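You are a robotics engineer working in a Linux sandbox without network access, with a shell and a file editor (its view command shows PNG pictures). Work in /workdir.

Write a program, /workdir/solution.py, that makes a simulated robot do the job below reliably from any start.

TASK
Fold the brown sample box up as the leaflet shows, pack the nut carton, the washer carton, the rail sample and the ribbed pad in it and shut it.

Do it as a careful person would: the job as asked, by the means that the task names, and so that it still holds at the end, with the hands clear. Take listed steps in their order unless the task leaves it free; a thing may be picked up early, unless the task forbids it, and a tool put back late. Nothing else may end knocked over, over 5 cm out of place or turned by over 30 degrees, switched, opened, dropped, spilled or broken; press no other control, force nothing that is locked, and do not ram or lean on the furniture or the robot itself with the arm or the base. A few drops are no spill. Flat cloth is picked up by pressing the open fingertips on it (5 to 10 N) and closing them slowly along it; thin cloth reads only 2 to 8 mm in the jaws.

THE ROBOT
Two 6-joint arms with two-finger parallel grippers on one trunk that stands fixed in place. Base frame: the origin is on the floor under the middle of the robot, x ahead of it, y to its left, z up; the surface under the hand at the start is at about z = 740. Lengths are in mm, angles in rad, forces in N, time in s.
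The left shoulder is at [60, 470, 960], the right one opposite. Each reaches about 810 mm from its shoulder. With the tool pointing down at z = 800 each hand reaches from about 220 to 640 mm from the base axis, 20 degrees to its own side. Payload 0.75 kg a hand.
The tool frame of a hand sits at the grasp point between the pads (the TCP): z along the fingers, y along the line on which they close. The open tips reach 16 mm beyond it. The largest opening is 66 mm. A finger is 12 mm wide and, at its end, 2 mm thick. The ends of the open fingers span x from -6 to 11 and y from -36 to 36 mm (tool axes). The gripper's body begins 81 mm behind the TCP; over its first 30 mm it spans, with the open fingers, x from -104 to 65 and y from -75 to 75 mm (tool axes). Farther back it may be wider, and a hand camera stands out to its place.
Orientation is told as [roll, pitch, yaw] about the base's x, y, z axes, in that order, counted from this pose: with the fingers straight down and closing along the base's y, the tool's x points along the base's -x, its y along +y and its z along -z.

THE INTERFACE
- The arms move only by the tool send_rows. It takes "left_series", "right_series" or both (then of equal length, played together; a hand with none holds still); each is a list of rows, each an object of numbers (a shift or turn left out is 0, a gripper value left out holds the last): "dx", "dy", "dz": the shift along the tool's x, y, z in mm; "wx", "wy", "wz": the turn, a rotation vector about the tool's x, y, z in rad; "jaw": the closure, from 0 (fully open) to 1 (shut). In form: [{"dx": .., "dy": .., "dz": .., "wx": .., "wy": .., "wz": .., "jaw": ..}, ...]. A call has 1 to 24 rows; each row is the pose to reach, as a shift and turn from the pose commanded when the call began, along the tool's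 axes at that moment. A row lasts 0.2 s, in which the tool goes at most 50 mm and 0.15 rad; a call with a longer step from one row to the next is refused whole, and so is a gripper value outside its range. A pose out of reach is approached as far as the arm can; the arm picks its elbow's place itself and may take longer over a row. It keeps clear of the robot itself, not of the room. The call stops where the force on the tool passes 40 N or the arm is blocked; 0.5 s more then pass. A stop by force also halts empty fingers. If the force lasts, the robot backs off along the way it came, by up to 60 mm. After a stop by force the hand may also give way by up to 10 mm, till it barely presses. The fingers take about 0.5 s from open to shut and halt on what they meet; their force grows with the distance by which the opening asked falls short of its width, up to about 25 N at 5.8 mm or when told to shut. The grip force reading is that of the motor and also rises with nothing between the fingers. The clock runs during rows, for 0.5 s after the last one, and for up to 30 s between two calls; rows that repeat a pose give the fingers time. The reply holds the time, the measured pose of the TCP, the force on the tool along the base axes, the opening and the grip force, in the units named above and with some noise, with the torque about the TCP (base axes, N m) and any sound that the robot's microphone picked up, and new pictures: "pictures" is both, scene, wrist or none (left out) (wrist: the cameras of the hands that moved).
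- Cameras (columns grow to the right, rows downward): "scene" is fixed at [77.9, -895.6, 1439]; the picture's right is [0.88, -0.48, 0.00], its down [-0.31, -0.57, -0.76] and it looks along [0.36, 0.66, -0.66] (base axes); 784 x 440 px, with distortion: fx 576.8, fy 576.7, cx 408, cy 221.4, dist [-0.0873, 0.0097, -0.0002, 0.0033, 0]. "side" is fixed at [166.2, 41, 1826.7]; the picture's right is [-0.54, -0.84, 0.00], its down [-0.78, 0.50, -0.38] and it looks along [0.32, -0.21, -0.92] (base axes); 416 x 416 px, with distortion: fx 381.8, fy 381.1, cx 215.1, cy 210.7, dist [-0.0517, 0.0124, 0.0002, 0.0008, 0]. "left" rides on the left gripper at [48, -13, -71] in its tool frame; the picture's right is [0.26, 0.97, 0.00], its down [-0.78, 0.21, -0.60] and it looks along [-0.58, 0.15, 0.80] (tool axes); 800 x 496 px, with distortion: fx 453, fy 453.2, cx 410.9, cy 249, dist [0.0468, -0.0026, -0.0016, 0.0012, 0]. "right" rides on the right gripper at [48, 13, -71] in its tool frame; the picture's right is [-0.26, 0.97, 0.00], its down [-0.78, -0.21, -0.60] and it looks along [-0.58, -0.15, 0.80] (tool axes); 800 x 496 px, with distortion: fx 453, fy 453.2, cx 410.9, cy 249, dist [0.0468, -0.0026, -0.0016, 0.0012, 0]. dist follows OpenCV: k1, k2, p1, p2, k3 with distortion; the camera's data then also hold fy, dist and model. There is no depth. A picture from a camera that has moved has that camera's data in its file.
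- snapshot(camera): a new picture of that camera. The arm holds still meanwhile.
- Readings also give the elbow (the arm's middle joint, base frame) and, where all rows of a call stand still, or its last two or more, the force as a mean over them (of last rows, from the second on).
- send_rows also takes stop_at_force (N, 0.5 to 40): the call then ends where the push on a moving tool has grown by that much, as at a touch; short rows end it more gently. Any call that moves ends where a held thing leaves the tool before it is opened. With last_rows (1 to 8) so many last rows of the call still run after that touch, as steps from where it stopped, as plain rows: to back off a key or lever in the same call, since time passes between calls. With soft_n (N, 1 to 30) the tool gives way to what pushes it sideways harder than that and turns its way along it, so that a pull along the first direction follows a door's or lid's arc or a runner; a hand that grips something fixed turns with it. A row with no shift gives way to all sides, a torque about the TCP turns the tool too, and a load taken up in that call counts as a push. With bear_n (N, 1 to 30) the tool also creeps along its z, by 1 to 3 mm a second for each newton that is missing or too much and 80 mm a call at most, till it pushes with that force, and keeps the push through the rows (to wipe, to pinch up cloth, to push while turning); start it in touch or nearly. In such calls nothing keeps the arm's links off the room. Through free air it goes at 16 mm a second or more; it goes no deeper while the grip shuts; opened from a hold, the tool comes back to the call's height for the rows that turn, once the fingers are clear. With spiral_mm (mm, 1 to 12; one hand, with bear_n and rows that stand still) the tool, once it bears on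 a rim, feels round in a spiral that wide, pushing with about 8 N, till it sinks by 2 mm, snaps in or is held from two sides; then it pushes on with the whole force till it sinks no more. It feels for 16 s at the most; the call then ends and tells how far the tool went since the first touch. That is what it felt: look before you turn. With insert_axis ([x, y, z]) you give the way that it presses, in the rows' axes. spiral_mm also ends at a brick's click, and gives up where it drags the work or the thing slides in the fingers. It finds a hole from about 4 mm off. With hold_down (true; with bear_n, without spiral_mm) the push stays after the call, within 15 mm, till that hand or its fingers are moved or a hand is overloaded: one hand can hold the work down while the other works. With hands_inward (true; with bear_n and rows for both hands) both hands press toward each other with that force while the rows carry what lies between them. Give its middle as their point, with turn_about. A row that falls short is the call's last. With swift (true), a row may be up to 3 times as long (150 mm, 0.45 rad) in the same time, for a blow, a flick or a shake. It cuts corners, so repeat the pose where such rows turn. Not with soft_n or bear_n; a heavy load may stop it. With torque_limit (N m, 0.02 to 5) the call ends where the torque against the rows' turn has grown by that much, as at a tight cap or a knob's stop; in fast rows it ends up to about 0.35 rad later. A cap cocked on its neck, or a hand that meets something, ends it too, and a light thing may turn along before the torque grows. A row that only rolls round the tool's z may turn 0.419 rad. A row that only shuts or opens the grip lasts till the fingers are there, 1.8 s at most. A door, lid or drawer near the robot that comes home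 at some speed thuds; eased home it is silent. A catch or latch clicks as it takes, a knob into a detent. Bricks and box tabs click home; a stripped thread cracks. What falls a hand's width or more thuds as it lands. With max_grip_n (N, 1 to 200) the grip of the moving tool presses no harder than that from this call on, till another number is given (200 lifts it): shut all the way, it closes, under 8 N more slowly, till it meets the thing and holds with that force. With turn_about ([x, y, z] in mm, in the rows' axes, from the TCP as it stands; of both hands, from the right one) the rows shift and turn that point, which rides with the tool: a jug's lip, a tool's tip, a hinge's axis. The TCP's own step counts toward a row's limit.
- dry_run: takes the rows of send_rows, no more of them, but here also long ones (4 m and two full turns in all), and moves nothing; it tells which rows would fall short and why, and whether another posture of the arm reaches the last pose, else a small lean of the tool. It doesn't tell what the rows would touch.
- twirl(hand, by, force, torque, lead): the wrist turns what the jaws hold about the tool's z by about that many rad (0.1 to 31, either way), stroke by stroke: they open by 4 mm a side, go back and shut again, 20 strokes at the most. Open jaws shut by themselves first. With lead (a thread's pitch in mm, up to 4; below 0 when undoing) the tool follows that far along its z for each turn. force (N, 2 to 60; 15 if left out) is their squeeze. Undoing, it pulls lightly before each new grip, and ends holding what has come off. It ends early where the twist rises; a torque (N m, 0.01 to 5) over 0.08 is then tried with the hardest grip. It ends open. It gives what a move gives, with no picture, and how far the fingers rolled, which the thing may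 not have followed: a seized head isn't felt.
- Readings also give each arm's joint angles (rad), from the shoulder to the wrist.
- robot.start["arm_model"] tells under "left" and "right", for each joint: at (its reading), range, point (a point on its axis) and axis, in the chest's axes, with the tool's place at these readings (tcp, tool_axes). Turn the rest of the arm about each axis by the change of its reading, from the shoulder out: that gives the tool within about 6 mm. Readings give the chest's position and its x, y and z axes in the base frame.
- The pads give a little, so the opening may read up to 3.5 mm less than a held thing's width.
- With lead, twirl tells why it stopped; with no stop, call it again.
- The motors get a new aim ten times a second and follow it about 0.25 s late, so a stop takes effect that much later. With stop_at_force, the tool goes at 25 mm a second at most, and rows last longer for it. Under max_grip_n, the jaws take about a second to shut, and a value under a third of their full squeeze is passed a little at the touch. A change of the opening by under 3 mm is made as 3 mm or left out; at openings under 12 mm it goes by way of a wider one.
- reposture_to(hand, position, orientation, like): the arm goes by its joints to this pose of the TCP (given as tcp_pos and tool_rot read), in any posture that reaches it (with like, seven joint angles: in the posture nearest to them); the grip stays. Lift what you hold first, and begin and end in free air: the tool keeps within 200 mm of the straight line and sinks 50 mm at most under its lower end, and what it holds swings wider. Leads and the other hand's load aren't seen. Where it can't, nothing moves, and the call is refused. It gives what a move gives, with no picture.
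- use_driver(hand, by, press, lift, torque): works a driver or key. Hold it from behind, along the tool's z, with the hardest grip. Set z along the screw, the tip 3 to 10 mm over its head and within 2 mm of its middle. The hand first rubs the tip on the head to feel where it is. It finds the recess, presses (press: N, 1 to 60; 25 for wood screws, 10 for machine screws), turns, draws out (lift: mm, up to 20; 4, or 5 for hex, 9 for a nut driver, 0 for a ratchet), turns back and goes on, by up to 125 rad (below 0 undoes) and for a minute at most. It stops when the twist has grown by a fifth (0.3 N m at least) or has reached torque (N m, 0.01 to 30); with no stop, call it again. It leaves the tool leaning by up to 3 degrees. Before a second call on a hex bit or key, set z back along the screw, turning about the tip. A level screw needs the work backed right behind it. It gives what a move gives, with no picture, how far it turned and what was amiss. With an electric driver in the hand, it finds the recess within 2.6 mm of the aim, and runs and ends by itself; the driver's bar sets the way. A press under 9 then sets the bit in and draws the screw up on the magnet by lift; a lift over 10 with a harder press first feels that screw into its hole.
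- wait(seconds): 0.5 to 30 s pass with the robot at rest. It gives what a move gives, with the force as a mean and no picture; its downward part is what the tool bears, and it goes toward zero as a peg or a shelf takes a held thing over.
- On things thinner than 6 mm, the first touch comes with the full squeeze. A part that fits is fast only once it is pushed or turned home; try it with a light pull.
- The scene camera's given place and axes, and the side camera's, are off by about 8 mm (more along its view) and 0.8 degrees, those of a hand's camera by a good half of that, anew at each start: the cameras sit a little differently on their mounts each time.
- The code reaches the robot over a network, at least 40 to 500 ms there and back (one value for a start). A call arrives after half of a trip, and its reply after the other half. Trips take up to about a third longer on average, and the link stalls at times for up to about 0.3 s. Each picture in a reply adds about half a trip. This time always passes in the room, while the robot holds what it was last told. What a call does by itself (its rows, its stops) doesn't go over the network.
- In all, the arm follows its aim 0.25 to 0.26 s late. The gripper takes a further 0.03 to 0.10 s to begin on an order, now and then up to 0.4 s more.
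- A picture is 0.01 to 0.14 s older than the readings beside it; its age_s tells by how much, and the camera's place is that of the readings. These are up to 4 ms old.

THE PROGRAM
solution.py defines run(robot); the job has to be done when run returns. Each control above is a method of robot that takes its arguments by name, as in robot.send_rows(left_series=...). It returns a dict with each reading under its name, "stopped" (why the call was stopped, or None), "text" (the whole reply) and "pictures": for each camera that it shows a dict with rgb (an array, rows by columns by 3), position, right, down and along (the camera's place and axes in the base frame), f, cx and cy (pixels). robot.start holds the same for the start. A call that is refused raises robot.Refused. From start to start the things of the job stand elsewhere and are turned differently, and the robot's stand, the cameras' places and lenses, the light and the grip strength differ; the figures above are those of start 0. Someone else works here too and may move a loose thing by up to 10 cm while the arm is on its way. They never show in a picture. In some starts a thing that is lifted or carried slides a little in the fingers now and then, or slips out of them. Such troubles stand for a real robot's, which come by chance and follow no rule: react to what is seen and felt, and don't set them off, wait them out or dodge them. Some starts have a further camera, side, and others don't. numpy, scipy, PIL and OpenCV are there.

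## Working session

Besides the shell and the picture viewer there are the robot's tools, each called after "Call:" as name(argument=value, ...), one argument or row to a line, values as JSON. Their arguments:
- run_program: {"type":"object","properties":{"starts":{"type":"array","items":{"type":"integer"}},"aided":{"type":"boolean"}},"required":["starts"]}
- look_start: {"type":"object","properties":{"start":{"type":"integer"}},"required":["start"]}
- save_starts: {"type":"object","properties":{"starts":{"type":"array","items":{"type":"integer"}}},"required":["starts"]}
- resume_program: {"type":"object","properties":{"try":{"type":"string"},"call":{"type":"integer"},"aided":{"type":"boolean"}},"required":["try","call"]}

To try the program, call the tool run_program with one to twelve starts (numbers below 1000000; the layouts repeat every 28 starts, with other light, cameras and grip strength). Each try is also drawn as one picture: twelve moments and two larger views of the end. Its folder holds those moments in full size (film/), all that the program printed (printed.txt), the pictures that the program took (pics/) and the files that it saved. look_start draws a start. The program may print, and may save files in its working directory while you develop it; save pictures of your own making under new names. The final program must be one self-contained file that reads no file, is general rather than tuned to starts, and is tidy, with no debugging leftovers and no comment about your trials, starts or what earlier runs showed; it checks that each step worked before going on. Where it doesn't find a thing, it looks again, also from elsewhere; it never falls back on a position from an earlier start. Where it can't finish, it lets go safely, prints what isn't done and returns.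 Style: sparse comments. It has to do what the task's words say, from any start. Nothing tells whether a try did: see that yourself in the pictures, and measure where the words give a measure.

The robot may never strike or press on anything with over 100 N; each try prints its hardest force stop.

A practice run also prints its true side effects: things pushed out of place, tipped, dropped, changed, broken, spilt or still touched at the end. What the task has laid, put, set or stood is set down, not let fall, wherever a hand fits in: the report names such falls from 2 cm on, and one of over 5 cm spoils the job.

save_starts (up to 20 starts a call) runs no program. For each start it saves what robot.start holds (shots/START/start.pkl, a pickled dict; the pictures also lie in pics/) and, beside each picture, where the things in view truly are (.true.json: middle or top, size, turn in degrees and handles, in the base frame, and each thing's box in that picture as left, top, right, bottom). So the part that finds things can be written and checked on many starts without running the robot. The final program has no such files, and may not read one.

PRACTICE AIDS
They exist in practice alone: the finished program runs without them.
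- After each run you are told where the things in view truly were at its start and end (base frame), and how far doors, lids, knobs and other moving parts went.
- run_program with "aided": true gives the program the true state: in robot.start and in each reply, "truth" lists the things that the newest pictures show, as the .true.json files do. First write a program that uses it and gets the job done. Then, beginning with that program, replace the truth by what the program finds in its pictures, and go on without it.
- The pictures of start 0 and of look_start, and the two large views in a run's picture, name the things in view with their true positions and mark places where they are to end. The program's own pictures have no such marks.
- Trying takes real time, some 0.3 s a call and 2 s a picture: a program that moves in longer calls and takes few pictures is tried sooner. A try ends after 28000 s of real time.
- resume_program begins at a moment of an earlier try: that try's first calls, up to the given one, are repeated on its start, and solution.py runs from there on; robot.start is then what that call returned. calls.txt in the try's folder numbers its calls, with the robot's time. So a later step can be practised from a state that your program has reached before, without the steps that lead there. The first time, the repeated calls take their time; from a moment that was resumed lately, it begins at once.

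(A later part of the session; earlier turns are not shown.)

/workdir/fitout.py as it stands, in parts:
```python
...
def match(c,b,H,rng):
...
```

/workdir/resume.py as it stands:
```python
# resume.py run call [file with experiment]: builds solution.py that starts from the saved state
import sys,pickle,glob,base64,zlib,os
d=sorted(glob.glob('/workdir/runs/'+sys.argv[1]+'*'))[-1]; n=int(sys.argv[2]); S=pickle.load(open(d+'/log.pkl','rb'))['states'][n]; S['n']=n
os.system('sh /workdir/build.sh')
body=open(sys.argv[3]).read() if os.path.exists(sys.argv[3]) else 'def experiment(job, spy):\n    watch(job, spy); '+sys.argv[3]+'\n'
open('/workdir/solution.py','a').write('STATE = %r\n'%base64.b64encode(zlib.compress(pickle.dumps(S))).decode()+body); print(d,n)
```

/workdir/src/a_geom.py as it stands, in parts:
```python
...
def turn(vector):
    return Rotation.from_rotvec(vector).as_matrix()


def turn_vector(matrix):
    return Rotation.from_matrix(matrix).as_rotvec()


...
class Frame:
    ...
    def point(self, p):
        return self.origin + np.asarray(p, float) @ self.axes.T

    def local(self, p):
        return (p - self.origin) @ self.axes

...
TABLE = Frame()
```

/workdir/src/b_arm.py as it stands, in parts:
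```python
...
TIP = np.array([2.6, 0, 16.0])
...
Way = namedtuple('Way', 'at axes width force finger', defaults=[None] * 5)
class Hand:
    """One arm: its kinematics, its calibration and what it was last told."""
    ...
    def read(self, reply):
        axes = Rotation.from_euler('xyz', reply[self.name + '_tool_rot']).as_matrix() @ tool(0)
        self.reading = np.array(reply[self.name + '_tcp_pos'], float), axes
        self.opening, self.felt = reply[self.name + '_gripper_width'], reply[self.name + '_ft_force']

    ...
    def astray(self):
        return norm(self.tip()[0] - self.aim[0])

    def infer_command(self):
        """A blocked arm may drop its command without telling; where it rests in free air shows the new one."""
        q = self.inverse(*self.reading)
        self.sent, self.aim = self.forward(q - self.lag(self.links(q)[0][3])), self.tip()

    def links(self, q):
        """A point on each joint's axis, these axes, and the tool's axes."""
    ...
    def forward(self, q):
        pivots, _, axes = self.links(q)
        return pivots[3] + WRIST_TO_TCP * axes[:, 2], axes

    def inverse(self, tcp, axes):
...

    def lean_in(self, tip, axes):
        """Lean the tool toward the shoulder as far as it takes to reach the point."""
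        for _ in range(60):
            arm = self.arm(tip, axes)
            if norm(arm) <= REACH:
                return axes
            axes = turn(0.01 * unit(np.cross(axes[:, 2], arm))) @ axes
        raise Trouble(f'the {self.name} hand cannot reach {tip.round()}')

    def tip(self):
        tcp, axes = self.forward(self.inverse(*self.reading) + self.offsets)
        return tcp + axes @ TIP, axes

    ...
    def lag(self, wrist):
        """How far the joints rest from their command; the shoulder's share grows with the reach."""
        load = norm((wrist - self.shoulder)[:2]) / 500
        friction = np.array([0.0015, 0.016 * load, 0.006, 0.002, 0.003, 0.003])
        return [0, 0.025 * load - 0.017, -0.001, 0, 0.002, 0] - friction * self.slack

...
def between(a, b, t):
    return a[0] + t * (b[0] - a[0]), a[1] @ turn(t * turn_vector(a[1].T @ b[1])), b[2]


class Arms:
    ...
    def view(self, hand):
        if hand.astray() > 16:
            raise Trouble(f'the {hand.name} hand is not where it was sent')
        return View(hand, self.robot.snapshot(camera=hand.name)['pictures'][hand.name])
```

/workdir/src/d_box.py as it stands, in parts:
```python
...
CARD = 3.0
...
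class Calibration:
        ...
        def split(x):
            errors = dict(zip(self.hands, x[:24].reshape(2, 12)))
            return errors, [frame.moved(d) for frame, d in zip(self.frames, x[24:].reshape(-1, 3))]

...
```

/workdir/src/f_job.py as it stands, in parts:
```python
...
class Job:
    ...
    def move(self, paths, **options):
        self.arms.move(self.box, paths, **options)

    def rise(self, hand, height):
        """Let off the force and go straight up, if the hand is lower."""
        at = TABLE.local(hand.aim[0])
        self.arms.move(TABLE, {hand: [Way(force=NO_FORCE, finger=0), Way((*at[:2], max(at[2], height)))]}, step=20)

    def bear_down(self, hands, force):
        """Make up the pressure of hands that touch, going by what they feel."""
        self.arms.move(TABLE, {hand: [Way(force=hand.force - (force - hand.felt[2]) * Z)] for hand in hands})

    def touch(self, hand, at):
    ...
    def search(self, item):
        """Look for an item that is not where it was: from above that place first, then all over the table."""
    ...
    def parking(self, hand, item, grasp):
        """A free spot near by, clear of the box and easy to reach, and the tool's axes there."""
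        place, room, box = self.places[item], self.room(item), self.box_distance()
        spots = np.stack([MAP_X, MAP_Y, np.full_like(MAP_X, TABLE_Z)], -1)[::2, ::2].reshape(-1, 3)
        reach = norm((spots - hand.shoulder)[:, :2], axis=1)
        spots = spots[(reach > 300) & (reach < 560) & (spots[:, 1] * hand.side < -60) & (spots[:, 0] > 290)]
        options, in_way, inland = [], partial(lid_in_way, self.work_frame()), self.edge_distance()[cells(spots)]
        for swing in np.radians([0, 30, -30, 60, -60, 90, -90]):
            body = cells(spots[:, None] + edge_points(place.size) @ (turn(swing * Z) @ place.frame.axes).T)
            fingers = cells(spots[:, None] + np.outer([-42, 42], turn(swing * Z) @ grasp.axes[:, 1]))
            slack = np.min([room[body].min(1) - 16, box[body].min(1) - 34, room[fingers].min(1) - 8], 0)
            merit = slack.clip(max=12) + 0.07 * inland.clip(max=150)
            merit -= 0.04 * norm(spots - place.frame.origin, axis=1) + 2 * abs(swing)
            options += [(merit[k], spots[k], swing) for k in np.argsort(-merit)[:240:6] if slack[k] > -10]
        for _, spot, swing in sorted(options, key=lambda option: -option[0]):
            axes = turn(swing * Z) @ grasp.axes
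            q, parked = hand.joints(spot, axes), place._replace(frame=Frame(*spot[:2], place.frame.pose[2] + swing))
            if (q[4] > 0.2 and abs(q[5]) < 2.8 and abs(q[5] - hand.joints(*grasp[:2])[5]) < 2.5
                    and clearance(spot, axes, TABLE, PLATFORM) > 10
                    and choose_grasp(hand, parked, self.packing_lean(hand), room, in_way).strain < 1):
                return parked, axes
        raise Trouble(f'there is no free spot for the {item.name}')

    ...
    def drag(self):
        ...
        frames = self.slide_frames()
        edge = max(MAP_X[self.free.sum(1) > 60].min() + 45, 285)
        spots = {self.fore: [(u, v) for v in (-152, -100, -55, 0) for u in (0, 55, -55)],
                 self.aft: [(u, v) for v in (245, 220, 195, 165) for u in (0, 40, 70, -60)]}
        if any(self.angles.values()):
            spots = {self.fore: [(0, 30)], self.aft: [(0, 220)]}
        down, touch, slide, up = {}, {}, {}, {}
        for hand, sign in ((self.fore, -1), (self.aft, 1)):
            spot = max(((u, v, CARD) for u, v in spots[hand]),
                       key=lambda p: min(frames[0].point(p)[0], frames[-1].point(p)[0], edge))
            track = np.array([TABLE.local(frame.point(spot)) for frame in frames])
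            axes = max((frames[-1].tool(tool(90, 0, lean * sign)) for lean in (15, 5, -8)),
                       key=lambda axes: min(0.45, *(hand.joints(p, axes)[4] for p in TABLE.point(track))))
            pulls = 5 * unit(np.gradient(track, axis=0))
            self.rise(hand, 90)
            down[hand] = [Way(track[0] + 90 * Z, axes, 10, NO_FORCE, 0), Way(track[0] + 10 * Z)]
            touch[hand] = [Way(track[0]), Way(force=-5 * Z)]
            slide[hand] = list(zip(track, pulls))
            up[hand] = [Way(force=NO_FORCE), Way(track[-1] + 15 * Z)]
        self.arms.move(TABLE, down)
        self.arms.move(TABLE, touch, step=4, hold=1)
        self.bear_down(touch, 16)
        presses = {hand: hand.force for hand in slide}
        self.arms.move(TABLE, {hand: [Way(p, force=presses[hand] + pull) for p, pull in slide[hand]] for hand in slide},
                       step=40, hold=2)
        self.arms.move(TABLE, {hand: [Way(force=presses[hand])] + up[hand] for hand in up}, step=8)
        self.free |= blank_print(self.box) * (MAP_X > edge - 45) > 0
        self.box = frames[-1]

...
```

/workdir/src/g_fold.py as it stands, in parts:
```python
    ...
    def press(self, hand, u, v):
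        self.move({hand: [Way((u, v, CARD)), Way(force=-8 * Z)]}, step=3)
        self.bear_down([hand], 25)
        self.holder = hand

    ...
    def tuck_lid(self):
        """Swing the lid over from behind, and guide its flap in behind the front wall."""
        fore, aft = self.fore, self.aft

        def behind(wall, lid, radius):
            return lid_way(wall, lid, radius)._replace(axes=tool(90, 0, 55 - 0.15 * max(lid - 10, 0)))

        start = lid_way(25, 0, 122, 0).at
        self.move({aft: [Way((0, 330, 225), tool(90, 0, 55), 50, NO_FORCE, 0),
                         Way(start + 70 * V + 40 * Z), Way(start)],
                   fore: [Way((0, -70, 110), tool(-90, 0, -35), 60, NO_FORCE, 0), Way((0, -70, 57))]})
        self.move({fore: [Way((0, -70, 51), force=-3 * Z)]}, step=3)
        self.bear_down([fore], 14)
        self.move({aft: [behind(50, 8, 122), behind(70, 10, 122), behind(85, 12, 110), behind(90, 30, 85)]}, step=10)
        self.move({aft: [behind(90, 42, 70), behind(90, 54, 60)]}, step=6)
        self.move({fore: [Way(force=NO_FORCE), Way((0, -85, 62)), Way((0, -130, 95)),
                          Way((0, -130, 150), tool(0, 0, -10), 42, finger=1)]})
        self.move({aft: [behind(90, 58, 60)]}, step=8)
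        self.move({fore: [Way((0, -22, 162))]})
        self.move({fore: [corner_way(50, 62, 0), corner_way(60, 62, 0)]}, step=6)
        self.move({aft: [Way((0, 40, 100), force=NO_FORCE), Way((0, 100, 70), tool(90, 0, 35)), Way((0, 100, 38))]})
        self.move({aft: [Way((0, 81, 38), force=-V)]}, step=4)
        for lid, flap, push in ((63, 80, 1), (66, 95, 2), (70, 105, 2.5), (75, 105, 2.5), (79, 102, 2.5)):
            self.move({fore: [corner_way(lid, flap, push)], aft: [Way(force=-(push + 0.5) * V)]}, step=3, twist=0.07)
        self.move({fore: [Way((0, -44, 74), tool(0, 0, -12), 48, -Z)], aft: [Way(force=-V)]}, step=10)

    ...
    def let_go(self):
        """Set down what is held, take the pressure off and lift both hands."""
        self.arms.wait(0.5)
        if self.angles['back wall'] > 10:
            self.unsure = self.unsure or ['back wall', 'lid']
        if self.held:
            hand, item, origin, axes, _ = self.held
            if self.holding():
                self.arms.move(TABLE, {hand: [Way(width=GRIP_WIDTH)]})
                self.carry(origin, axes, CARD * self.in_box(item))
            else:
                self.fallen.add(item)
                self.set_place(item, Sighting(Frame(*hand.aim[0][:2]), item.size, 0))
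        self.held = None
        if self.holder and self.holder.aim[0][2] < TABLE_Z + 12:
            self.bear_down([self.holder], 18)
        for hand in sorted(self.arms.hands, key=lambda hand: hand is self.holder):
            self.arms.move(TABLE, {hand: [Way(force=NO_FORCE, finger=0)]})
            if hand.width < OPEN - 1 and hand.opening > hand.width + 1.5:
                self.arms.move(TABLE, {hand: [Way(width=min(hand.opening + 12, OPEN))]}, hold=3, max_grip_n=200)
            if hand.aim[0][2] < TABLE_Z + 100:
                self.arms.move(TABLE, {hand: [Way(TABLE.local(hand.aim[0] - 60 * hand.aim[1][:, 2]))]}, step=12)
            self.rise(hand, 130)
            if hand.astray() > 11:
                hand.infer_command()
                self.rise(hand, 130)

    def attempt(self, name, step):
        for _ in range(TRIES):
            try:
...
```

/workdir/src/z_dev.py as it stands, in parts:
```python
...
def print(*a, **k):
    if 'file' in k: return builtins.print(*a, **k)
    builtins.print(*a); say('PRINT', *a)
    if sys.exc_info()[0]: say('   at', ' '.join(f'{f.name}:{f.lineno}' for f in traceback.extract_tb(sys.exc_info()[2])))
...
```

```bash
cd /workdir && cat > t29.py <<'EOF'
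# mean free-air residual per hand between stops
import sys,glob,re,numpy as np
np.set_printoptions(precision=1,suppress=True,linewidth=200)
for pre in sys.argv[1:]:
  for d in sorted(glob.glob('/workdir/runs/'+pre+'*')):
    segs=[['start',{'l':[],'r':[]}]]
    try: lines=list(open(d+'/out.txt'))
    except Exception: continue
    step=0
    for l in lines:
        if l.startswith('STEP'): step=int(l.split()[1])
        if 'STOP' in l:
            segs.append([f"S{step}"+re.search(r'\((\w)',l)[1]+('F' if 'force' in l else 'H' if 'held' in l else 'B'),{'l':[],'r':[]}])
        if re.match(r'#\d+ (look|view_blank|survey|hold_floor|fold_back|fold_wings):',l):
            for h,v in re.findall(r'([lr]) \[[^]]*\] lag \[([^]]*)\]',l):
                segs[-1][1][h].append([float(x) for x in v.split()])
    print(d[-12:],' | '.join(n+' '+' '.join(f"{h}{np.mean(v,0)[2]:+.1f}({len(v)})" for h,v in s.items() if v) for n,s in segs))
EOF
python3 t29.py 067 069 074 077
```

```text
067_start201 start l-0.5(26) r-0.9(33)
067_start203 start l-0.2(26) r-0.5(33)
069_start220 start l-0.3(25) r-0.1(32)
069_start221 start l-0.4(23) r-0.4(30) | S4rF l+0.5(1) r-0.2(2) | S4rH l+1.2(9) r+1.6(9)
069_start222 start l-0.6(27) r-0.3(34)
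069_start223 start l-0.2(26) r-0.1(33)
069_start224 start l+0.2(27) r-1.3(35)
069_start225 start l+0.0(18) r+0.3(26) | S4rH l+0.5(10) r+0.7(9)
069_start226 start l+0.0(19) r-0.1(26) | S4rH  | S4rH l+0.8(9) r+1.0(9)
069_start227 start l-1.0(26) r-0.1(33)
074_start230 start l+0.2(24) r-1.2(17) | S4lH l-0.4(5) r+0.9(12) | S7lH l-1.4(7)
074_start231 start l-0.1(29) r-0.8(35)
074_start232 start l-0.5(18) r-0.8(25) | S4rH l+1.4(12) r-0.0(11)
074_start233 start l-1.1(18) r+0.3(25) | S4rH l+1.3(12) r+0.6(11)
074_start234 start l-0.2(17) r-0.4(24) | S4rH l-0.1(12) r+1.0(11)
074_start235 start l-0.7(6) r-1.6(6) | S1lH  | S1rH l-1.8(24) r-2.6(27) | S8lH r-1.4(6)
074_start244 start l-7.1(23) r-0.4(26) | S4rH l+1.0(13) r+1.0(12)
074_start245 start l-0.3(18) r-2.3(26) | S4rH l+0.8(12) r+0.3(11)
077_start243 start l-0.4(6) r-2.4(6) | S1rF l-2.3(19) r-6.4(14) | S4lH l+0.5(5) r+1.4(12) | S7lH l-2.2(7)
077_start246 start l-0.5(29) r-0.3(31) | S9rH r-2.2(5)
```

```bash
cd /workdir && sed -n '1,/^STEP 3/p' runs/074_start244/out.txt | grep -v "^SEE\|^      truth [nwr]" | grep " l \[\|STEP\|!\|PRINT" | sed 's/ | r .*//' | cut -c1-100 | head -90
```

```text
STEP 0 find the box 0
#1 rise:924 t=1.1 l [338. 700. 305.] lag [ 0.   0.  -0.1] w66.0
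#3 survey:944 t=7.7 l [400. 140. 282.] lag [-1.1  0.9 -8.2] w66.0
#6 survey:944 t=12.4 l [440. 350. 300.] lag [-0.3  0.9 -6.1] w66.0
#9 survey:944 t=14.8 l [300. 330. 301.] lag [-1.1  5.6 -2.8] w66.0
#12 survey:944 t=17.6 l [330. 130. 291.] lag [-2.9  1.  -7.4] w66.0
#15 survey:944 t=22.5 l [400. 260. 281.] lag [ 0.6  1.8 -2.4] w66.0
#18 survey:944 t=26.1 l [470. 300. 252.] lag [-2.3  0.9 -4.7] w66.0
STEP 1 slide the flat box within reach 20
#21 approach:1075 t=33.0 l [470. 303. 245.] lag [ 0.2  3.9 -1. ] w66.0
#22 travel:1042 t=38.2 l [662. 383.  75.] lag [ 0.6  4.8 -4.8] w66.0
#24 approach:1081 t=40.3 l [670. 350.  33.] lag [-3.2  3.1 -7.6] w66.0
#26 grip:1105 t=44.3 l [694. 304.  10.] lag [-0.9  3.  -5.7] w66.0
#27 grip:1106 t=46.9 l [694. 304.  10.] lag [ 0.7  2.9 -4.7] w42.2
#28 grip:1110 t=48.5 l [694. 304.  48.] lag [-0.6  4.  -7. ] w42.2
#29 travel:1042 t=50.6 l [612. 380.  48.] lag [-1.8  2.7 -8.9] w42.2
#30 set_down:1124 t=51.9 l [611. 382.  36.] lag [-1.7  1.5 -5. ] w42.2
#31 set_down:1126 t=53.2 l [611. 382.  20.] lag [-1.5  3.3 -4.3] w42.2
#32 set_down:1127 t=54.9 l [611. 382.  10.] lag [-1.   3.4 -4.4] w42.2
#33 set_down:1128 t=56.9 l [611. 382.  10.] lag [-1.3  3.9 -5.9] w52.3
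#34 set_down:1131 t=59.2 l [611. 382.  80.] lag [ 0.2  3.4 -3.9] w52.3
#35 approach:1075 t=60.3 l [611. 382.  80.] lag [ 1.   4.3 -2.6] w66.0
#36 travel:1042 t=62.5 l [603. 445. 102.] lag [-0.1  3.4 -2.4] w66.0
#38 approach:1081 t=64.8 l [601. 413.  48.] lag [-0.9  2.7 -2.5] w66.0
#40 rise:924 t=67.3 l [601. 413. 151.] lag [ 2.   3.2 -2.3] w66.0
#41 approach:1075 t=68.2 l [601. 413. 151.] lag [ 2.2  3.3 -1.7] w66.0
#42 travel:1042 t=70.4 l [548. 345. 102.] lag [-1.   3.3 -3.5] w66.0
#44 approach:1081 t=72.5 l [548. 321.  48.] lag [-1.8  6.2 -5.9] w66.0
#46 grip:1105 t=76.3 l [555. 280.   8.] lag [ 0.8  5.2 -3.3] w66.0
#47 grip:1106 t=78.6 l [555. 280.   8.] lag [ 0.8  5.1 -3.6] w41.0
#48 grip:1110 t=80.1 l [555. 280.  46.] lag [-2.   4.5 -6.2] w41.0
#49 travel:1042 t=82.3 l [580. 284.  46.] lag [-0.8  6.2 -4.2] w41.0
#50 set_down:1124 t=83.6 l [577. 288.  34.] lag [-1.7  5.2 -4.9] w41.0
#51 set_down:1126 t=84.9 l [577. 288.  18.] lag [-2.   5.2 -6.9] w41.0
#52 set_down:1127 t=86.7 l [577. 288.   8.] lag [-0.8  4.7 -3.6] w41.0
#53 set_down:1128 t=88.6 l [577. 288.   8.] lag [-2.8  5.4 -9.6] w50.9
#54 set_down:1131 t=90.9 l [577. 288.  78.] lag [-1.1  5.1 -5.4] w51.0
#55 approach:1075 t=92.0 l [577. 288.  78.] lag [-1.3  5.1 -4. ] w66.0
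#56 travel:1042 t=94.0 l [539. 335. 102.] lag [-2.1  4.2 -4.4] w66.0
#58 approach:1081 t=96.1 l [554. 321.  48.] lag [-3.2  5.3 -5.9] w66.0
#60 rise:924 t=98.7 l [554. 321. 151.] lag [-1.1  3.8 -4.3] w66.0
#62 rise:924 t=101.0 l [554. 321. 153.] lag [-0.4  4.6 -4.5] w66.0
#64 drag:1300 t=108.0 r [ 420. -178.   14.] lag [-1.9 -1.3 -2.1] w10.0 | l [357. 214.  14.] lag [-1.
#65 drag:1301 t=109.9 r [ 420. -178.    4.] lag [-2.9 -2.  -1.2] w9.8 | l [357. 214.   4.] lag [-1.1
#66 bear_down:928 t=111.3 r [ 420. -178.    4.] lag [-2.9 -1.9 -1.3] w9.8 | l [357. 214.   4.] lag [
#67 drag:1304 t=114.4 r [ 381. -196.    4.] lag [-5.8  0.7 -0.6] w10.2 | l [436. 198.   4.] lag [ 9.
#68 drag:1306 t=116.5 r [ 381. -196.   19.] lag [-2.   0.7 -1.7] w10.0 | l [436. 198.  19.] lag [ 4.
#69 rise:924 t=118.5 l [436. 198.  91.] lag [ 0.7  7.1 -5.7] w10.2
#71 view_blank:1315 t=121.9 r [  30. -150.  151.] lag [-0.1 -0.8 -2.7] w66.0 | l [  0. 250. 152.] la
#75 rise:924 t=126.1 l [436. 208. 146.] lag [-0.4  3.1 -2.8] w66.0
#76 drag:1300 t=128.4 r [ 385. -190.   14.] lag [-1.   0.2  2.8] w9.8 | l [384. 207.  14.] lag [-2.7
#77 drag:1301 t=130.4 r [ 385. -190.    4.] lag [-1.1 -0.8 -0.9] w9.8 | l [384. 207.   4.] lag [-1.7
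#78 bear_down:928 t=131.7 r [ 385. -190.    4.] lag [-1.  -0.9 -1.1] w9.8 | l [384. 207.   4.] lag [
#79 drag:1304 t=134.8 r [ 381. -196.    4.] lag [-0.9 -3.5 -0.8] w10.0 | l [436. 198.   4.] lag [ 6.
#80 drag:1306 t=137.3 r [ 381. -196.   19.] lag [-0.1 -2.1 -2. ] w9.8 | l [436. 198.  19.] lag [ 0.8
#81 rise:924 t=139.1 l [436. 198.  91.] lag [-0.1  5.9 -5.2] w10.0
#83 view_blank:1315 t=142.5 r [  30. -150.  151.] lag [-1.3 -1.2 -0.9] w65.9 | l [ -0. 250. 152.] la
#87 rise:924 t=147.0 l [435. 205. 147.] lag [-0.3  3.6 -2.4] w65.8
#88 drag:1300 t=149.1 r [ 382. -198.   14.] lag [ 0.9 -0.5  1. ] w9.4 | l [418. 197.  14.] lag [-1.3
#89 drag:1301 t=151.0 r [ 382. -198.    4.] lag [ 0.6 -0.8 -0.7] w9.4 | l [418. 197.   4.] lag [-0.7
#90 bear_down:928 t=152.4 r [ 382. -198.    4.] lag [ 0.7 -0.8 -1. ] w9.4 | l [418. 197.   4.] lag [
#91 drag:1304 t=155.5 r [ 381. -196.    4.] lag [-1.7  1.1 -0.9] w9.5 | l [436. 198.   4.] lag [ 4.7
#92 drag:1306 t=158.0 r [ 381. -196.   19.] lag [-2.1  0.4 -0.9] w9.4 | l [436. 198.  19.] lag [ 4.2
#93 rise:924 t=159.8 l [436. 198.  91.] lag [ 0.7  5.6 -5.3] w10.2
#95 view_blank:1315 t=163.2 r [  30. -150.  151.] lag [ 1.8 -1.4 -1.2] w65.8 | l [  0. 250. 152.] la
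#98 rise:924 t=166.6 l [437. 207. 149.] lag [ 0.1  3.2 -2.3] w66.0
#100 view_blank:1315 t=168.8 r [  30. -150.  151.] lag [ 2.2 -1.6  0.9] w65.8 | l [ -0. 250. 152.] l
#103 view_blank:1315 t=171.7 r [ 40. -20. 112.] lag [-0.3 -0.9 -1.2] w65.8 | l [ 40. 170. 133.] lag 
#106 view_blank:1315 t=176.3 r [ -60. -130.  131.] lag [ 1.  -0.6 -1.7] w65.8 | l [-60. 220. 131.] l
#109 view_blank:1315 t=180.7 r [ -0. -40. 142.] lag [ 0.4  0.2 -2.5] w65.8 | l [ -0. 260. 161.] lag 
STEP 2 fold the sides up 111
#112 rise:924 t=185.2 l [445. 217. 155.] lag [ 2.   3.2 -4.1] w66.0
#115 hold_floor:1409 t=193.3 r [ -20. -160.  210.] lag [ 0.8 -0.4  1.4] w65.8 | l [ 20. 240. 212.] l
#116 hold:1350 t=196.4 l [ 0. 22. 12.] lag [-2.7  5.5 -7.3] w20.3
#117 press:1354 t=198.3 l [ 0. 22.  5.] lag [ 1.7  1.7 -1. ] w20.5
#118 bear_down:928 t=199.7 l [408. -24.   5.] lag [ 2.   1.4 -1.1] w20.5
#123 lift:1369 t=207.9 r [145.  -5.   1.] lag [-3.   4.7  6. ] w66.1 | l [-7. 28.  5.] lag [ 3.3  1.
#125 lift:1372 t=215.3 r [152.  -5.  37.] lag [-0.2 -0.9 -1.4] w65.8 | l [-7. 28.  5.] lag [ 2.2  1.
#138 lift:1369 t=257.2 r [-145.   -5.    1.] lag [-1.  -0.4  0.2] w66.1 | l [-7. 28.  5.] lag [ 1.5 
#140 lift:1372 t=264.5 r [-152.   -5.   37.] lag [ 2.6 -0.8  0.6] w65.8 | l [-7. 28.  5.] lag [ 2.9 
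STEP 3 turn the ears in 150
```

```bash
cd /workdir && grep -ln "drift" src_bak*/*.py; cat drift.py | head -40; grep -n -B3 -A12 "drift" src_bak3/b_arm.py | head -90
```

```text
src_bak3/z_dev.py
src_bak4/z_dev.py
src_bak5/z_dev.py
src_bak6/z_dev.py
src_bak7/z_dev.py
src_bak8/z_dev.py
src_bak9/z_dev.py
# where the box moved, by calling line
import sys,glob,re
for d in sorted(glob.glob('/workdir/runs/'+sys.argv[1]+'*')):
    L=open(d+'/out.txt').read().split('\n'); last=None; pend=None; o=[]; step=0
    for l in L:
        if l.startswith('STEP'): step=int(l.split()[1])
        m=re.search(r'truth.*box \[(-?\d+), (-?\d+), \d+\] (-?\d+)',l)
        if m: pend=tuple(map(int,m.groups()))
        m=re.match(r'#(\d+) (\w+):(\d+)',l)
        if m and pend:
            if last and step>1:
                dx=[a-b for a,b in zip(pend,last)]; dx[2]=(dx[2]+180)%360-180
                if max(abs(dx[0]),abs(dx[1]))>=int(sys.argv[2]) or abs(dx[2])>=int(sys.argv[2])*.6: o.append(f'{m[1]} {m[2]}:{m[3][1:]} {dx[0]},{dx[1]},{dx[2]}°')
            last,pend=pend,None
    print(d[-8:],' | '.join(o)[:520])
```

```bash
cd /workdir && cat > t30.py <<'EOF'
# offline: would a running correction of the command shrink the free-air residual?
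import sys,glob,re,pickle,numpy as np
exec(''.join(open(f).read() for f in sorted(glob.glob('/workdir/src/[a-b]_*.py'))))
np.set_printoptions(precision=2,suppress=True,linewidth=200)
def hand(name):
    h=Hand.__new__(Hand); h.name=name; h.side=1 if name=='right' else -1; h.shoulder=np.array([60,-470*h.side,960.]); return h
H={n:hand(n) for n in('left','right')}
runs=[]
for pre in sys.argv[1:]:
  for d in sorted(glob.glob('/workdir/runs/'+pre+'*')):
    try: P=pickle.load(open(d+'/log.pkl','rb'))
    except Exception: continue
    L=P['log']; views={v['n']:v['hand'] for v in P['views']}; last={}; ev=[]
    lines={int(m[1]):(m[2],l) for l in open(d+'/out.txt') if (m:=re.match(r'#(\d+) (\w+):',l))}
    for k,r in enumerate(L):
        if not r: continue
        if r.get('stopped'): ev.append(('stop',))
        if 'left_tcp_pos' in r and r['call']=='send_rows': last=r
        def meas(n,sent,slack):
            h=H[n]; h.read(last); h.slack=slack; q=h.inverse(*h.reading)
            return sent,h.forward(q-h.lag(h.links(q)[0][3]))
        if k+1 in views:
            n=views[k+1]; ev.append(('view',n,*meas(n,r['sent'][n],r['slack'][n])))
        # work poses in free air
        if k+1 in lines and k+1<len(L) and L[k+1] and lines[k+1][0] in('lift','bend','hold','push_ear','grip') and 'qerr' in r:
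            for n,(e,q,slack,force,lag) in r['qerr'].items():
                m=re.search(n[0]+r' \[([^]]*)\] lag',lines[k+1][1]); z=float(m[1].split()[2])
                first=k not in lines or lines[k][0]!=lines[k+1][0]
                if first and not force.any() and z>9: ev.append(('work',n,*meas(n,L[k+1]['sent'][n],slack)))
    runs.append((d[-12:],ev))
def sim(gain,rot=1,verbose=False,dead=0):
    allv,allw=[],[]
    for name,ev in runs:
        E={n:(np.eye(3),np.zeros(3)) for n in H}; v,w=[],[]; cnt={n:0 for n in H}
        for e in ev:
            if e[0]=='stop': E={n:(np.eye(3),np.zeros(3)) for n in H}; cnt={n:0 for n in H}; continue
            kind,n,(p,R),(pi,Ri)=e; A,b=E[n]; p1,R1=A@p+b,A@R
            res=(pi+Ri@TIP)-(p1+R1@TIP); dr=turn_vector(Ri@R1.T)
            (v if kind=='view' else w).append([*res,*np.degrees(dr)])
            if kind=='view':
                cnt[n]+=1; g=gain(cnt[n]) if callable(gain) else gain
                p2,R2=p1+g*(pi-p1),turn(g*rot*dr)@R1
                E[n]=(R2@R.T,p2-R2@R.T@p)
        allv+=v; allw+=w
        if verbose: print(name,np.sqrt(np.mean(np.square(v),0)),np.sqrt(np.mean(np.square(w),0)))
    allv,allw=np.array(allv),np.array(allw)
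    return f"view {np.sqrt(np.mean(allv**2,0))} work {np.sqrt(np.mean(allw**2,0))} mean {allw.mean(0)[:3]} p99 {np.percentile(norm(allw[:,:3],axis=1),[50,95,99])}"
for g in (0,0.1,0.15,0.2,0.3,0.5): print(g,sim(g)); print(g,'norot',sim(g,0))
for a in (1,2,3): print('1/(n+%d)'%a,sim(lambda n:max(1/(n+a),0.05))); print('   norot',sim(lambda n:max(1/(n+a),0.05),0))
EOF
python3 t30.py 067 069 074 077
```

```text
0 view [1.3  1.52 2.06 0.43 0.28 0.17] work [1.57 2.1  2.44 0.45 0.3  0.24] mean [-0.52 -0.64 -0.8 ] p99 [ 2.3   7.17 12.15]
0 norot view [1.3  1.52 2.06 0.43 0.28 0.17] work [1.57 2.1  2.44 0.45 0.3  0.24] mean [-0.52 -0.64 -0.8 ] p99 [ 2.3   7.17 12.15]
0.1 view [1.1  1.2  1.63 0.3  0.23 0.16] work [1.29 1.37 1.5  0.34 0.25 0.24] mean [-0.16 -0.31 -0.44] p99 [1.94 4.17 5.71]
0.1 norot view [1.13 1.32 1.67 0.43 0.28 0.17] work [1.37 1.61 1.56 0.45 0.3  0.24] mean [-0.26 -0.51 -0.18] p99 [2.1  4.63 6.73]
0.15 view [1.08 1.17 1.59 0.29 0.23 0.16] work [1.29 1.34 1.48 0.33 0.25 0.24] mean [-0.15 -0.28 -0.4 ] p99 [1.94 4.04 5.68]
0.15 norot view [1.1  1.29 1.63 0.43 0.28 0.17] work [1.35 1.58 1.5  0.45 0.3  0.24] mean [-0.24 -0.5  -0.16] p99 [2.1  4.44 6.46]
0.2 view [1.08 1.15 1.57 0.28 0.23 0.17] work [1.31 1.34 1.48 0.32 0.25 0.24] mean [-0.16 -0.29 -0.39] p99 [1.97 4.08 5.68]
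0.2 norot view [1.1  1.27 1.61 0.43 0.28 0.17] work [1.36 1.57 1.49 0.45 0.3  0.24] mean [-0.24 -0.51 -0.17] p99 [2.09 4.4  6.44]
0.3 view [1.08 1.14 1.57 0.28 0.23 0.17] work [1.37 1.37 1.53 0.32 0.26 0.25] mean [-0.18 -0.32 -0.37] p99 [2.02 4.19 5.98]
0.3 norot view [1.1  1.25 1.61 0.43 0.28 0.17] work [1.39 1.6  1.53 0.45 0.3  0.24] mean [-0.24 -0.53 -0.19] p99 [2.09 4.43 6.28]
0.5 view [1.13 1.17 1.62 0.28 0.24 0.18] work [1.51 1.46 1.66 0.32 0.27 0.26] mean [-0.17 -0.38 -0.36] p99 [2.15 4.59 6.39]
0.5 norot view [1.13 1.26 1.66 0.43 0.28 0.17] work [1.46 1.67 1.65 0.45 0.3  0.24] mean [-0.23 -0.58 -0.19] p99 [2.24 4.72 6.66]
1/(n+1) view [1.08 1.16 1.54 0.28 0.23 0.17] work [1.3  1.37 1.48 0.35 0.25 0.24] mean [ 0.01 -0.19 -0.46] p99 [1.96 4.09 5.53]
   norot view [1.11 1.31 1.62 0.43 0.28 0.17] work [1.37 1.62 1.53 0.45 0.3  0.24] mean [-0.11 -0.49 -0.04] p99 [2.1  4.4  6.55]
1/(n+2) view [1.08 1.17 1.55 0.28 0.23 0.16] work [1.3  1.36 1.47 0.35 0.25 0.24] mean [-0.03 -0.22 -0.45] p99 [1.95 4.08 5.53]
   norot view [1.11 1.31 1.63 0.43 0.28 0.17] work [1.37 1.62 1.54 0.45 0.3  0.24] mean [-0.15 -0.49 -0.07] p99 [2.11 4.51 6.82]
1/(n+3) view [1.09 1.18 1.57 0.29 0.23 0.16] work [1.29 1.37 1.48 0.35 0.25 0.24] mean [-0.06 -0.24 -0.46] p99 [1.96 4.08 5.66]
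   norot view [1.12 1.32 1.64 0.43 0.28 0.17] work [1.37 1.63 1.56 0.45 0.3  0.24] mean [-0.18 -0.5  -0.09] p99 [2.08 4.53 6.98]
```

```bash
cd /workdir && python3 - <<'EOF'
def sub(path, old, new):
    s = open(path).read()
    assert s.count(old) == 1, (path, old, s.count(old))
    open(path, 'w').write(s.replace(old, new))
b = 'src/b_arm.py'
sub(b, '''    def infer_command(self):
        """A blocked arm may drop its command without telling; where it rests in free air shows the new one."""
        q = self.inverse(*self.reading)
        self.sent, self.aim = self.forward(q - self.lag(self.links(q)[0][3])), self.tip()
''', '''    def infer_command(self, trust):
        """The commanded pose is never told, and stops change it; where the arm rests in free air shows it."""
        q = self.inverse(*self.reading)
        self.sent = between(self.sent, self.forward(q - self.lag(self.links(q)[0][3])), trust)
''')
sub(b, '''    return a[0] + t * (b[0] - a[0]), a[1] @ turn(t * turn_vector(a[1].T @ b[1])), b[2]
''', '''    return a[0] + t * (b[0] - a[0]), a[1] @ turn(t * turn_vector(a[1].T @ b[1])), *b[2:]
''')
sub(b, '''hand is not where it was sent')
''', '''hand is not where it was sent')
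        hand.infer_command(0.25)
''')
sub('src/g_fold.py', '''            if hand.astray() > 11:
                hand.infer_command()
                self.rise(hand, 130)
''', '''            if hand.astray() > 11:
                hand.infer_command(1)
                hand.aim = hand.tip()
                self.rise(hand, 130)
            hand.infer_command(0.5)
''')
EOF
python3 - <<'EOF'
import pickle,glob,re,numpy as np
for d in sorted(glob.glob('/workdir/runs/07[47]*')+glob.glob('/workdir/runs/069*')+glob.glob('/workdir/runs/067*')):
    L=pickle.load(open(d+'/log.pkl','rb'))['log']; lines=[l for l in open(d+'/out.txt') if l.startswith('#')]
    for k,l in enumerate(lines):
        if ' bear_down' in l and ' drag' in lines[k+1]:
            n=int(l[1:].split()[0]); a,b=L[n-1],L[int(lines[k+1][1:].split()[0])-1]
            o=[]
            for h,s in (('left',470),('right',-470)):
                p,q=np.array(a[h+'_tcp_pos']),np.array(b[h+'_tcp_pos'])
                o.append(f"{h[0]} r{np.hypot(p[0]-60,p[1]-s):.0f}>{np.hypot(q[0]-60,q[1]-s):.0f} fz{a[h+'_ft_force'][2]:.0f}>{b[h+'_ft_force'][2]:.0f} |{np.linalg.norm(b[h+'_ft_force']):.0f}|")
            print(d[-12:],n,' ; '.join(o),'STOP' if b['stopped'] else '')
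EOF
```

```text
067_start201 66 l r433>461 fz12>16 |20| ; r r382>413 fz12>12 |15| 
067_start203 73 l r477>462 fz14>13 |16| ; r r321>413 fz10>14 |18| 
069_start221 102 l r512>461 fz15>2 |12| ; r r482>410 fz14>4 |12| 
069_start222 46 l r370>471 fz16>10 |16| ; r r532>415 fz15>3 |11| 
069_start222 58 l r420>462 fz18>9 |14| ; r r436>416 fz17>2 |10| 
069_start223 26 l r573>460 fz15>4 |11| ; r r356>427 fz17>12 |17| 
069_start224 66 l r616>456 fz14>4 |10| ; r r498>430 fz16>4 |7| 
069_start224 78 l r469>462 fz15>5 |12| ; r r437>430 fz15>3 |11| 
069_start225 72 l r483>464 fz14>17 |19| ; r r487>426 fz16>2 |10| 
069_start225 84 l r463>463 fz14>16 |20| ; r r439>422 fz13>2 |10| 
069_start226 46 l r435>473 fz15>17 |22| ; r r514>413 fz13>2 |10| 
069_start226 58 l r467>473 fz13>13 |17| ; r r446>413 fz15>5 |12| 
069_start226 70 l r472>469 fz16>3 |12| ; r r424>411 fz14>5 |11| 
069_start227 26 l r417>466 fz13>16 |21| ; r r425>405 fz13>3 |10| 
074_start230 52 l r393>417 fz16>16 |20| ; r r506>463 fz14>3 |12| 
074_start231 67 l r478>464 fz14>17 |20| ; r r321>413 fz12>14 |20| 
074_start232 26 l r339>468 fz13>13 |17| ; r r511>410 fz14>3 |11| 
074_start232 38 l r457>468 fz15>11 |16| ; r r429>412 fz16>6 |13| 
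074_start233 66 l r341>525 fz13>16 |21| ; r r501>416 fz14>6 |12| 
074_start233 78 l r427>457 fz16>17 |22| ; r r426>416 fz14>2 |9| 
074_start234 74 l r492>457 fz14>5 |12| ; r r408>413 fz16>9 |11| 
074_start235 117 l r608>458 fz13>3 |9| ; r r346>415 fz16>16 |20| 
074_start235 129 l r485>457 fz13>5 |12| ; r r411>417 fz17>16 |19| 
074_start244 66 l r388>470 fz15>3 |6| ; r r455>413 fz17>1 |10| 
074_start244 78 l r416>467 fz19>6 |11| ; r r422>414 fz16>4 |11| 
074_start244 90 l r450>467 fz17>12 |17| ; r r416>416 fz14>13 |15| 
074_start244 282 l r492>473 fz14>4 |10| ; r r568>563 fz14>4 |12| 
074_start245 66 l r536>560 fz15>15 |20| ; r r419>434 fz16>18 |22| 
074_start245 78 l r437>463 fz14>14 |18| ; r r434>428 fz18>2 |8| 
077_start243 47 l r577>559 fz14>3 |13| ; r r267>287 fz17>-0 |9| STOP
077_start243 60 l r579>420 fz17>6 |13| ; r r261>463 fz10>3 |11| 
077_start243 92 l r410>412 fz16>7 |8| ; r r381>449 fz16>16 |20| 
077_start246 26 l r412>463 fz15>10 |15| ; r r437>431 fz16>4 |9| 
```

```bash
cd /workdir && python3 - <<'EOF'
def sub(path, old, new):
    s = open(path).read()
    assert s.count(old) == 1, (path, old, s.count(old))
    open(path, 'w').write(s.replace(old, new))
f = 'src/f_job.py'
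sub(f, '''                       step=40, hold=2)
''', '''                       step=15, hold=2)
''')
EOF
python3 resume.py 077_start243 20 "steps(job, spy, 1, 2)"
```

```text
/workdir/runs/077_start243 20
```

Call:
resume_program(
  try="077_start243",
  call=20,
  aided=true,
)

```text
start 243: the program ran to its end; ended at 184 s after 93 calls; force stops 1, the hardest at 40 N; side effects: none; picture: runs/080_start243/film.png
truly, at the start (base frame, mm): brown sample box middle [380.0, -118.0, 741.0], turned 159.0 degrees; nut carton middle [382.0, 148.0, 749.0], turned 35.0 degrees; brown sample box inside top [380.0, -119.0, 743.0], turned 159.0 degrees; washer carton middle [324.0, 278.0, 749.0], turned -137.0 degrees; rail sample middle [537.0, -373.0, 750.0], turned -65.0 degrees; ribbed pad middle [436.0, -452.0, 749.0], turned 69.0 degrees; brown sample box right front ear middle [304.0, 21.0, 741.0], turned to -0.0 degrees (shut 90.0, open 0.0); brown sample box inner wall middle [435.0, 27.0, 741.0], turned to 0.0 degrees (shut 90.0, open 0.0); brown sample box wall top middle [426.0, 2.0, 741.0], turned to -0.0 degrees (shut 90.0, open 0.0); brown sample box front wall middle [416.0, -24.0, 741.0], turned to -0.0 degrees (shut 90.0, open 0.0); brown sample box right side middle [267.0, -75.0, 741.0], turned to 0.0 degrees (shut 90.0, open 0.0); brown sample box left lid wing middle [413.0, -343.0, 741.0], turned to 0.0 degrees (shut 90.0, open 0.0); brown sample box left back ear middle [458.0, -254.0, 741.0], turned to 0.0 degrees (shut 90.0, open 0.0); brown sample box lid middle [311.0, -301.0, 741.0], turned to 0.0 degrees (shut 90.0, open 0.0); brown sample box left front ear middle [529.0, -65.0, 741.0], turned to -0.0 degrees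 (shut 90.0, open 0.0); brown sample box lid flap middle [279.0, -387.0, 741.0], turned to 0.0 degrees (shut 90.0, open 0.0)
truly, at the end (base frame, mm): brown sample box middle [396.0, 43.0, 742.0], turned -173.0 degrees; nut carton middle [409.0, 312.0, 749.0], turned 36.0 degrees; brown sample box inside top [396.0, 42.0, 743.0], turned -173.0 degrees; washer carton middle [317.0, 328.0, 749.0], turned -138.0 degrees; rail sample middle [537.0, -373.0, 750.0], turned -65.0 degrees; ribbed pad middle [436.0, -452.0, 749.0], turned 69.0 degrees; brown sample box front wall middle [384.0, 143.0, 742.0], turned to -0.0 degrees (shut 90.0, open 0.0); brown sample box wall top middle [380.0, 171.0, 742.0], turned to -0.0 degrees (shut 90.0, open 0.0); brown sample box lid flap middle [430.0, -242.0, 742.0], turned to 0.2 degrees (shut 90.0, open 0.0); brown sample box inner wall middle [377.0, 197.0, 742.0], turned to 0.0 degrees (shut 90.0, open 0.0); brown sample box lid middle [419.0, -152.0, 741.0], turned to 0.0 degrees (shut 90.0, open 0.0); brown sample box right side middle [276.0, 29.0, 742.0], turned to 0.1 degrees (shut 90.0, open 0.0); brown sample box right front ear middle [264.0, 131.0, 742.0], turned to 0.1 degrees (shut 90.0, open 0.0); brown sample box left side middle [515.0, 58.0, 742.0], turned to 0.1 degrees (shut 90.0, open 0.0); brown sample box left front ear middle [503.0, 159.0, 742.0], turned to 0.0 degrees (shut 90.0, open 0.0); brown sample box back wall middle [408.0, -57.0, 742.0], turned to -0.0 degrees (shut 90.0, open 0.0)
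truly, parts that move: brown sample box right front ear turns from 90 (shut) to 0 (open) degrees: -0 at the start, -0 to 0.1 on the way, 0.1 at the end; brown sample box inner wall turns from 90 (shut) to 0 (open) degrees: 0 at the start, 0 to 0.2 on the way, 0 at the end; brown sample box wall top turns from 90 (shut) to 0 (open) degrees: -0 at the start, -0.2 to -0 on the way, -0 at the end; brown sample box front wall turns from 90 (shut) to 0 (open) degrees: -0 at the start, -0 to -0 on the way, -0 at the end; brown sample box right side turns from 90 (shut) to 0 (open) degrees: 0 at the start, 0 to 0.1 on the way, 0.1 at the end; brown sample box left lid wing turns from 90 (shut) to 0 (open) degrees: 0 at the start, 0 to 0.3 on the way, 0.3 at the end; brown sample box left back ear turns from 90 (shut) to 0 (open) degrees: 0 at the start, 0 to 0.1 on the way, 0.1 at the end; brown sample box lid turns from 90 (shut) to 0 (open) degrees: 0 at the start, 0 to 0 on the way, 0 at the end
slide the flat box within reach: stopped in row 6 (right hand): the force on the tool passed its limit at 40 N (the readings are from after the stop); the commanded pose is now the measured one
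done 183.3
```

```bash
cd /workdir && grep "drag\|view_blank\|STOP\|truth box" runs/080_start243/out.txt | cut -c1-170
```

```text
      truth box [380, -118, 741] 159/0, nut [382, 148, 749] 35/0, washer [324, 278, 749] -137/0, rail [537, -373, 750] -65/0, ribbed [436, -452, 749] 69/0
#45 drag:1306 t=74.8 l [442.  25.  14.] lag [ 0.7  1.5 -3.3] w10.2 | r [ 297. -345.   14.] lag [ 0.7 -1.6  1. ] w9.9
      truth box [381, -118, 742] 159/0
#46 drag:1307 t=76.7 l [442.  25.   4.] lag [1.8 1.2 1.9] w10.2 | r [ 297. -345.    4.] lag [ 0.6 -2.2  1.5] w10.2
   STOP stopped in row 6 (right hand): the force on the tool passed its limit at 40 N (the readings are from
      truth box [387, -98, 742] 162/0
#48 drag:1310 t=79.3 l [441.  50.  10.] lag [0. 0. 0.] w10.2 | r [ 314. -331.    5.] lag [0. 0. 0.] w9.9
   at attempt:1698 place_blank:1332 drag:1310 wrapper:1764 move:286
      truth box [387, -99, 742] 162/0
      truth box [386, -99, 742] 162/0
      truth box [386, -100, 742] 162/0
#58 drag:1306 t=93.8 l [442.  25.  14.] lag [0.4 0.4 1.1] w10.2 | r [ 297. -345.   14.] lag [ 0.1 -3.1  0.2] w9.9
#59 drag:1307 t=95.7 l [442.  25.   4.] lag [-0.1 -0.   1.9] w9.9 | r [ 297. -345.    4.] lag [-0.2 -3.5  1.2] w9.9
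      truth box [377, 58, 742] 180/0
#61 drag:1310 t=101.7 l [381. 196.   4.] lag [1.5 1.2 1.7] w10.2 | r [ 436. -198.    4.] lag [2.6 3.3 2. ] w10.2
      truth box [376, 57, 742] 180/0
#62 drag:1312 t=104.0 l [381. 196.  19.] lag [-2.6  0.3 -1.4] w10.2 | r [ 436. -198.   19.] lag [-0.2 -1.8 -2.4] w9.9
#65 view_blank:1321 t=109.3 l [  30. -150.  151.] lag [-0.2 -0.5 -1.3] w66.0 | r [ -0. 250. 152.] lag [-0.2  1.8 -2.9] w66.0
#90 drag:1306 t=153.4 l [381. 208.  14.] lag [0.4 1.  0.1] w9.9 | r [ 387. -189.   14.] lag [ 0.5 -3.2 -1.8] w10.2
#91 drag:1307 t=155.3 l [381. 208.   4.] lag [0.3 1.2 1.4] w9.9 | r [ 387. -189.    4.] lag [ 0.3 -3.1  0.4] w10.2
      truth box [396, 43, 742] -173/0
#93 drag:1310 t=159.3 l [381. 196.   4.] lag [ 0.1 -3.7  1.9] w9.6 | r [ 436. -198.    4.] lag [ 4.9 -6.9  0.6] w10.2
#94 drag:1312 t=161.5 l [381. 196.  19.] lag [ 0.4 -1.4 -0.6] w9.9 | r [ 436. -198.   19.] lag [ 3.6 -2.2 -0.5] w10.2
#97 view_blank:1321 t=166.6 l [  30. -150.  151.] lag [-0.6 -1.3 -0.9] w65.4 | r [ -0. 250. 152.] lag [-2.1  0.4 -2.1] w66.0
#102 view_blank:1321 t=171.6 l [  30. -150.  151.] lag [-0.1  0.1  0.4] w65.4 | r [  0. 250. 152.] lag [-0.4  0.5 -1. ] w66.0
#105 view_blank:1321 t=174.4 l [ 40. -20. 112.] lag [ 0.4 -2.6 -3.3] w65.4 | r [ 40. 170. 133.] lag [ 0.6  2.2 -1.7] w66.0
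#108 view_blank:1321 t=178.9 l [ -60. -130.  131.] lag [ 1.6  0.2 -1. ] w65.4 | r [-60. 220. 131.] lag [ 0.7  1.6 -1.3] w66.0
#111 view_blank:1321 t=183.3 l [  0. -40. 142.] lag [-1.   0.5 -1.3] w65.4 | r [ -0. 260. 161.] lag [-0.5  2.5 -1. ] w66.0
```

```bash
cd /workdir && python3 - <<'EOF'
def sub(path, old, new):
    s = open(path).read()
    assert s.count(old) == 1, (path, old, s.count(old))
    open(path, 'w').write(s.replace(old, new))
f = 'src/f_job.py'
sub(f, '''                       step=15, hold=2)
''', '''                       step=20, hold=2)
''')
sub(f, '''            spot = max(((u, v, CARD) for u, v in spots[hand]),
                       key=lambda p: min(frames[0].point(p)[0], frames[-1].point(p)[0], edge))
            track = np.array([TABLE.local(frame.point(spot)) for frame in frames])
''', '''            tracks = [np.array([TABLE.local(frame.point((u, v, CARD))) for frame in frames]) for u, v in spots[hand]]
            track = max(tracks, key=lambda p: min(p[0, 0], p[-1, 0], edge) + 0.5 * min(hand.radius(p[0]), 340))
''')
sub(f, '''        self.bear_down(touch, 16)
''', '''        for hand in touch:
            # Close to its shoulder the arm is stiff, and would press too hard once it moves.
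            self.bear_down(hand, min(hand.radius(hand.aim[0]) / 24, 16))
''')
sub(f, '''    def bear_down(self, hands, force):
        """Make up the pressure of hands that touch, going by what they feel."""
        self.arms.move(TABLE, {hand: [Way(force=hand.force - (force - hand.felt[2]) * Z)] for hand in hands})
''', '''    def bear_down(self, hand, force):
        """Make up the pressure of a hand that touches, going by what it feels."""
        self.arms.move(TABLE, {hand: [Way(force=hand.force - (force - hand.felt[2]) * Z)]})
''')
sub(f, '''        reach = norm((spots - hand.shoulder)[:, :2], axis=1)
''', '''        reach = hand.radius(spots)
''')
g = 'src/g_fold.py'
sub(g, 'self.bear_down([hand], 25)', 'self.bear_down(hand, 25)')
sub(g, 'self.bear_down([fore], 14)', 'self.bear_down(fore, 14)')
sub(g, 'self.bear_down([self.holder], 18)', 'self.bear_down(self.holder, 18)')
b = 'src/b_arm.py'
sub(b, '''    def lean_in(self''', '''    def radius(self, points):
        return norm((points - self.shoulder)[..., :2], axis=-1)

    def lean_in(self''')
sub(b, '''        load = norm((wrist - self.shoulder)[:2]) / 500
''', '''        load = self.radius(wrist) / 500
''')
EOF
grep -n "bear_down" src/*.py | cut -c1-140; python3 resume.py 077_start243 20 "steps(job, spy, 1, 2)"
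```

```text
src/f_job.py:71:    def bear_down(self, hand, force):
src/f_job.py:450:            self.bear_down(hand, min(hand.radius(hand.aim[0]) / 24, 16))
src/g_fold.py:10:        self.bear_down(hand, 25)
src/g_fold.py:281:        self.bear_down(fore, 14)
src/g_fold.py:330:            self.bear_down(self.holder, 18)
/workdir/runs/077_start243 20
```

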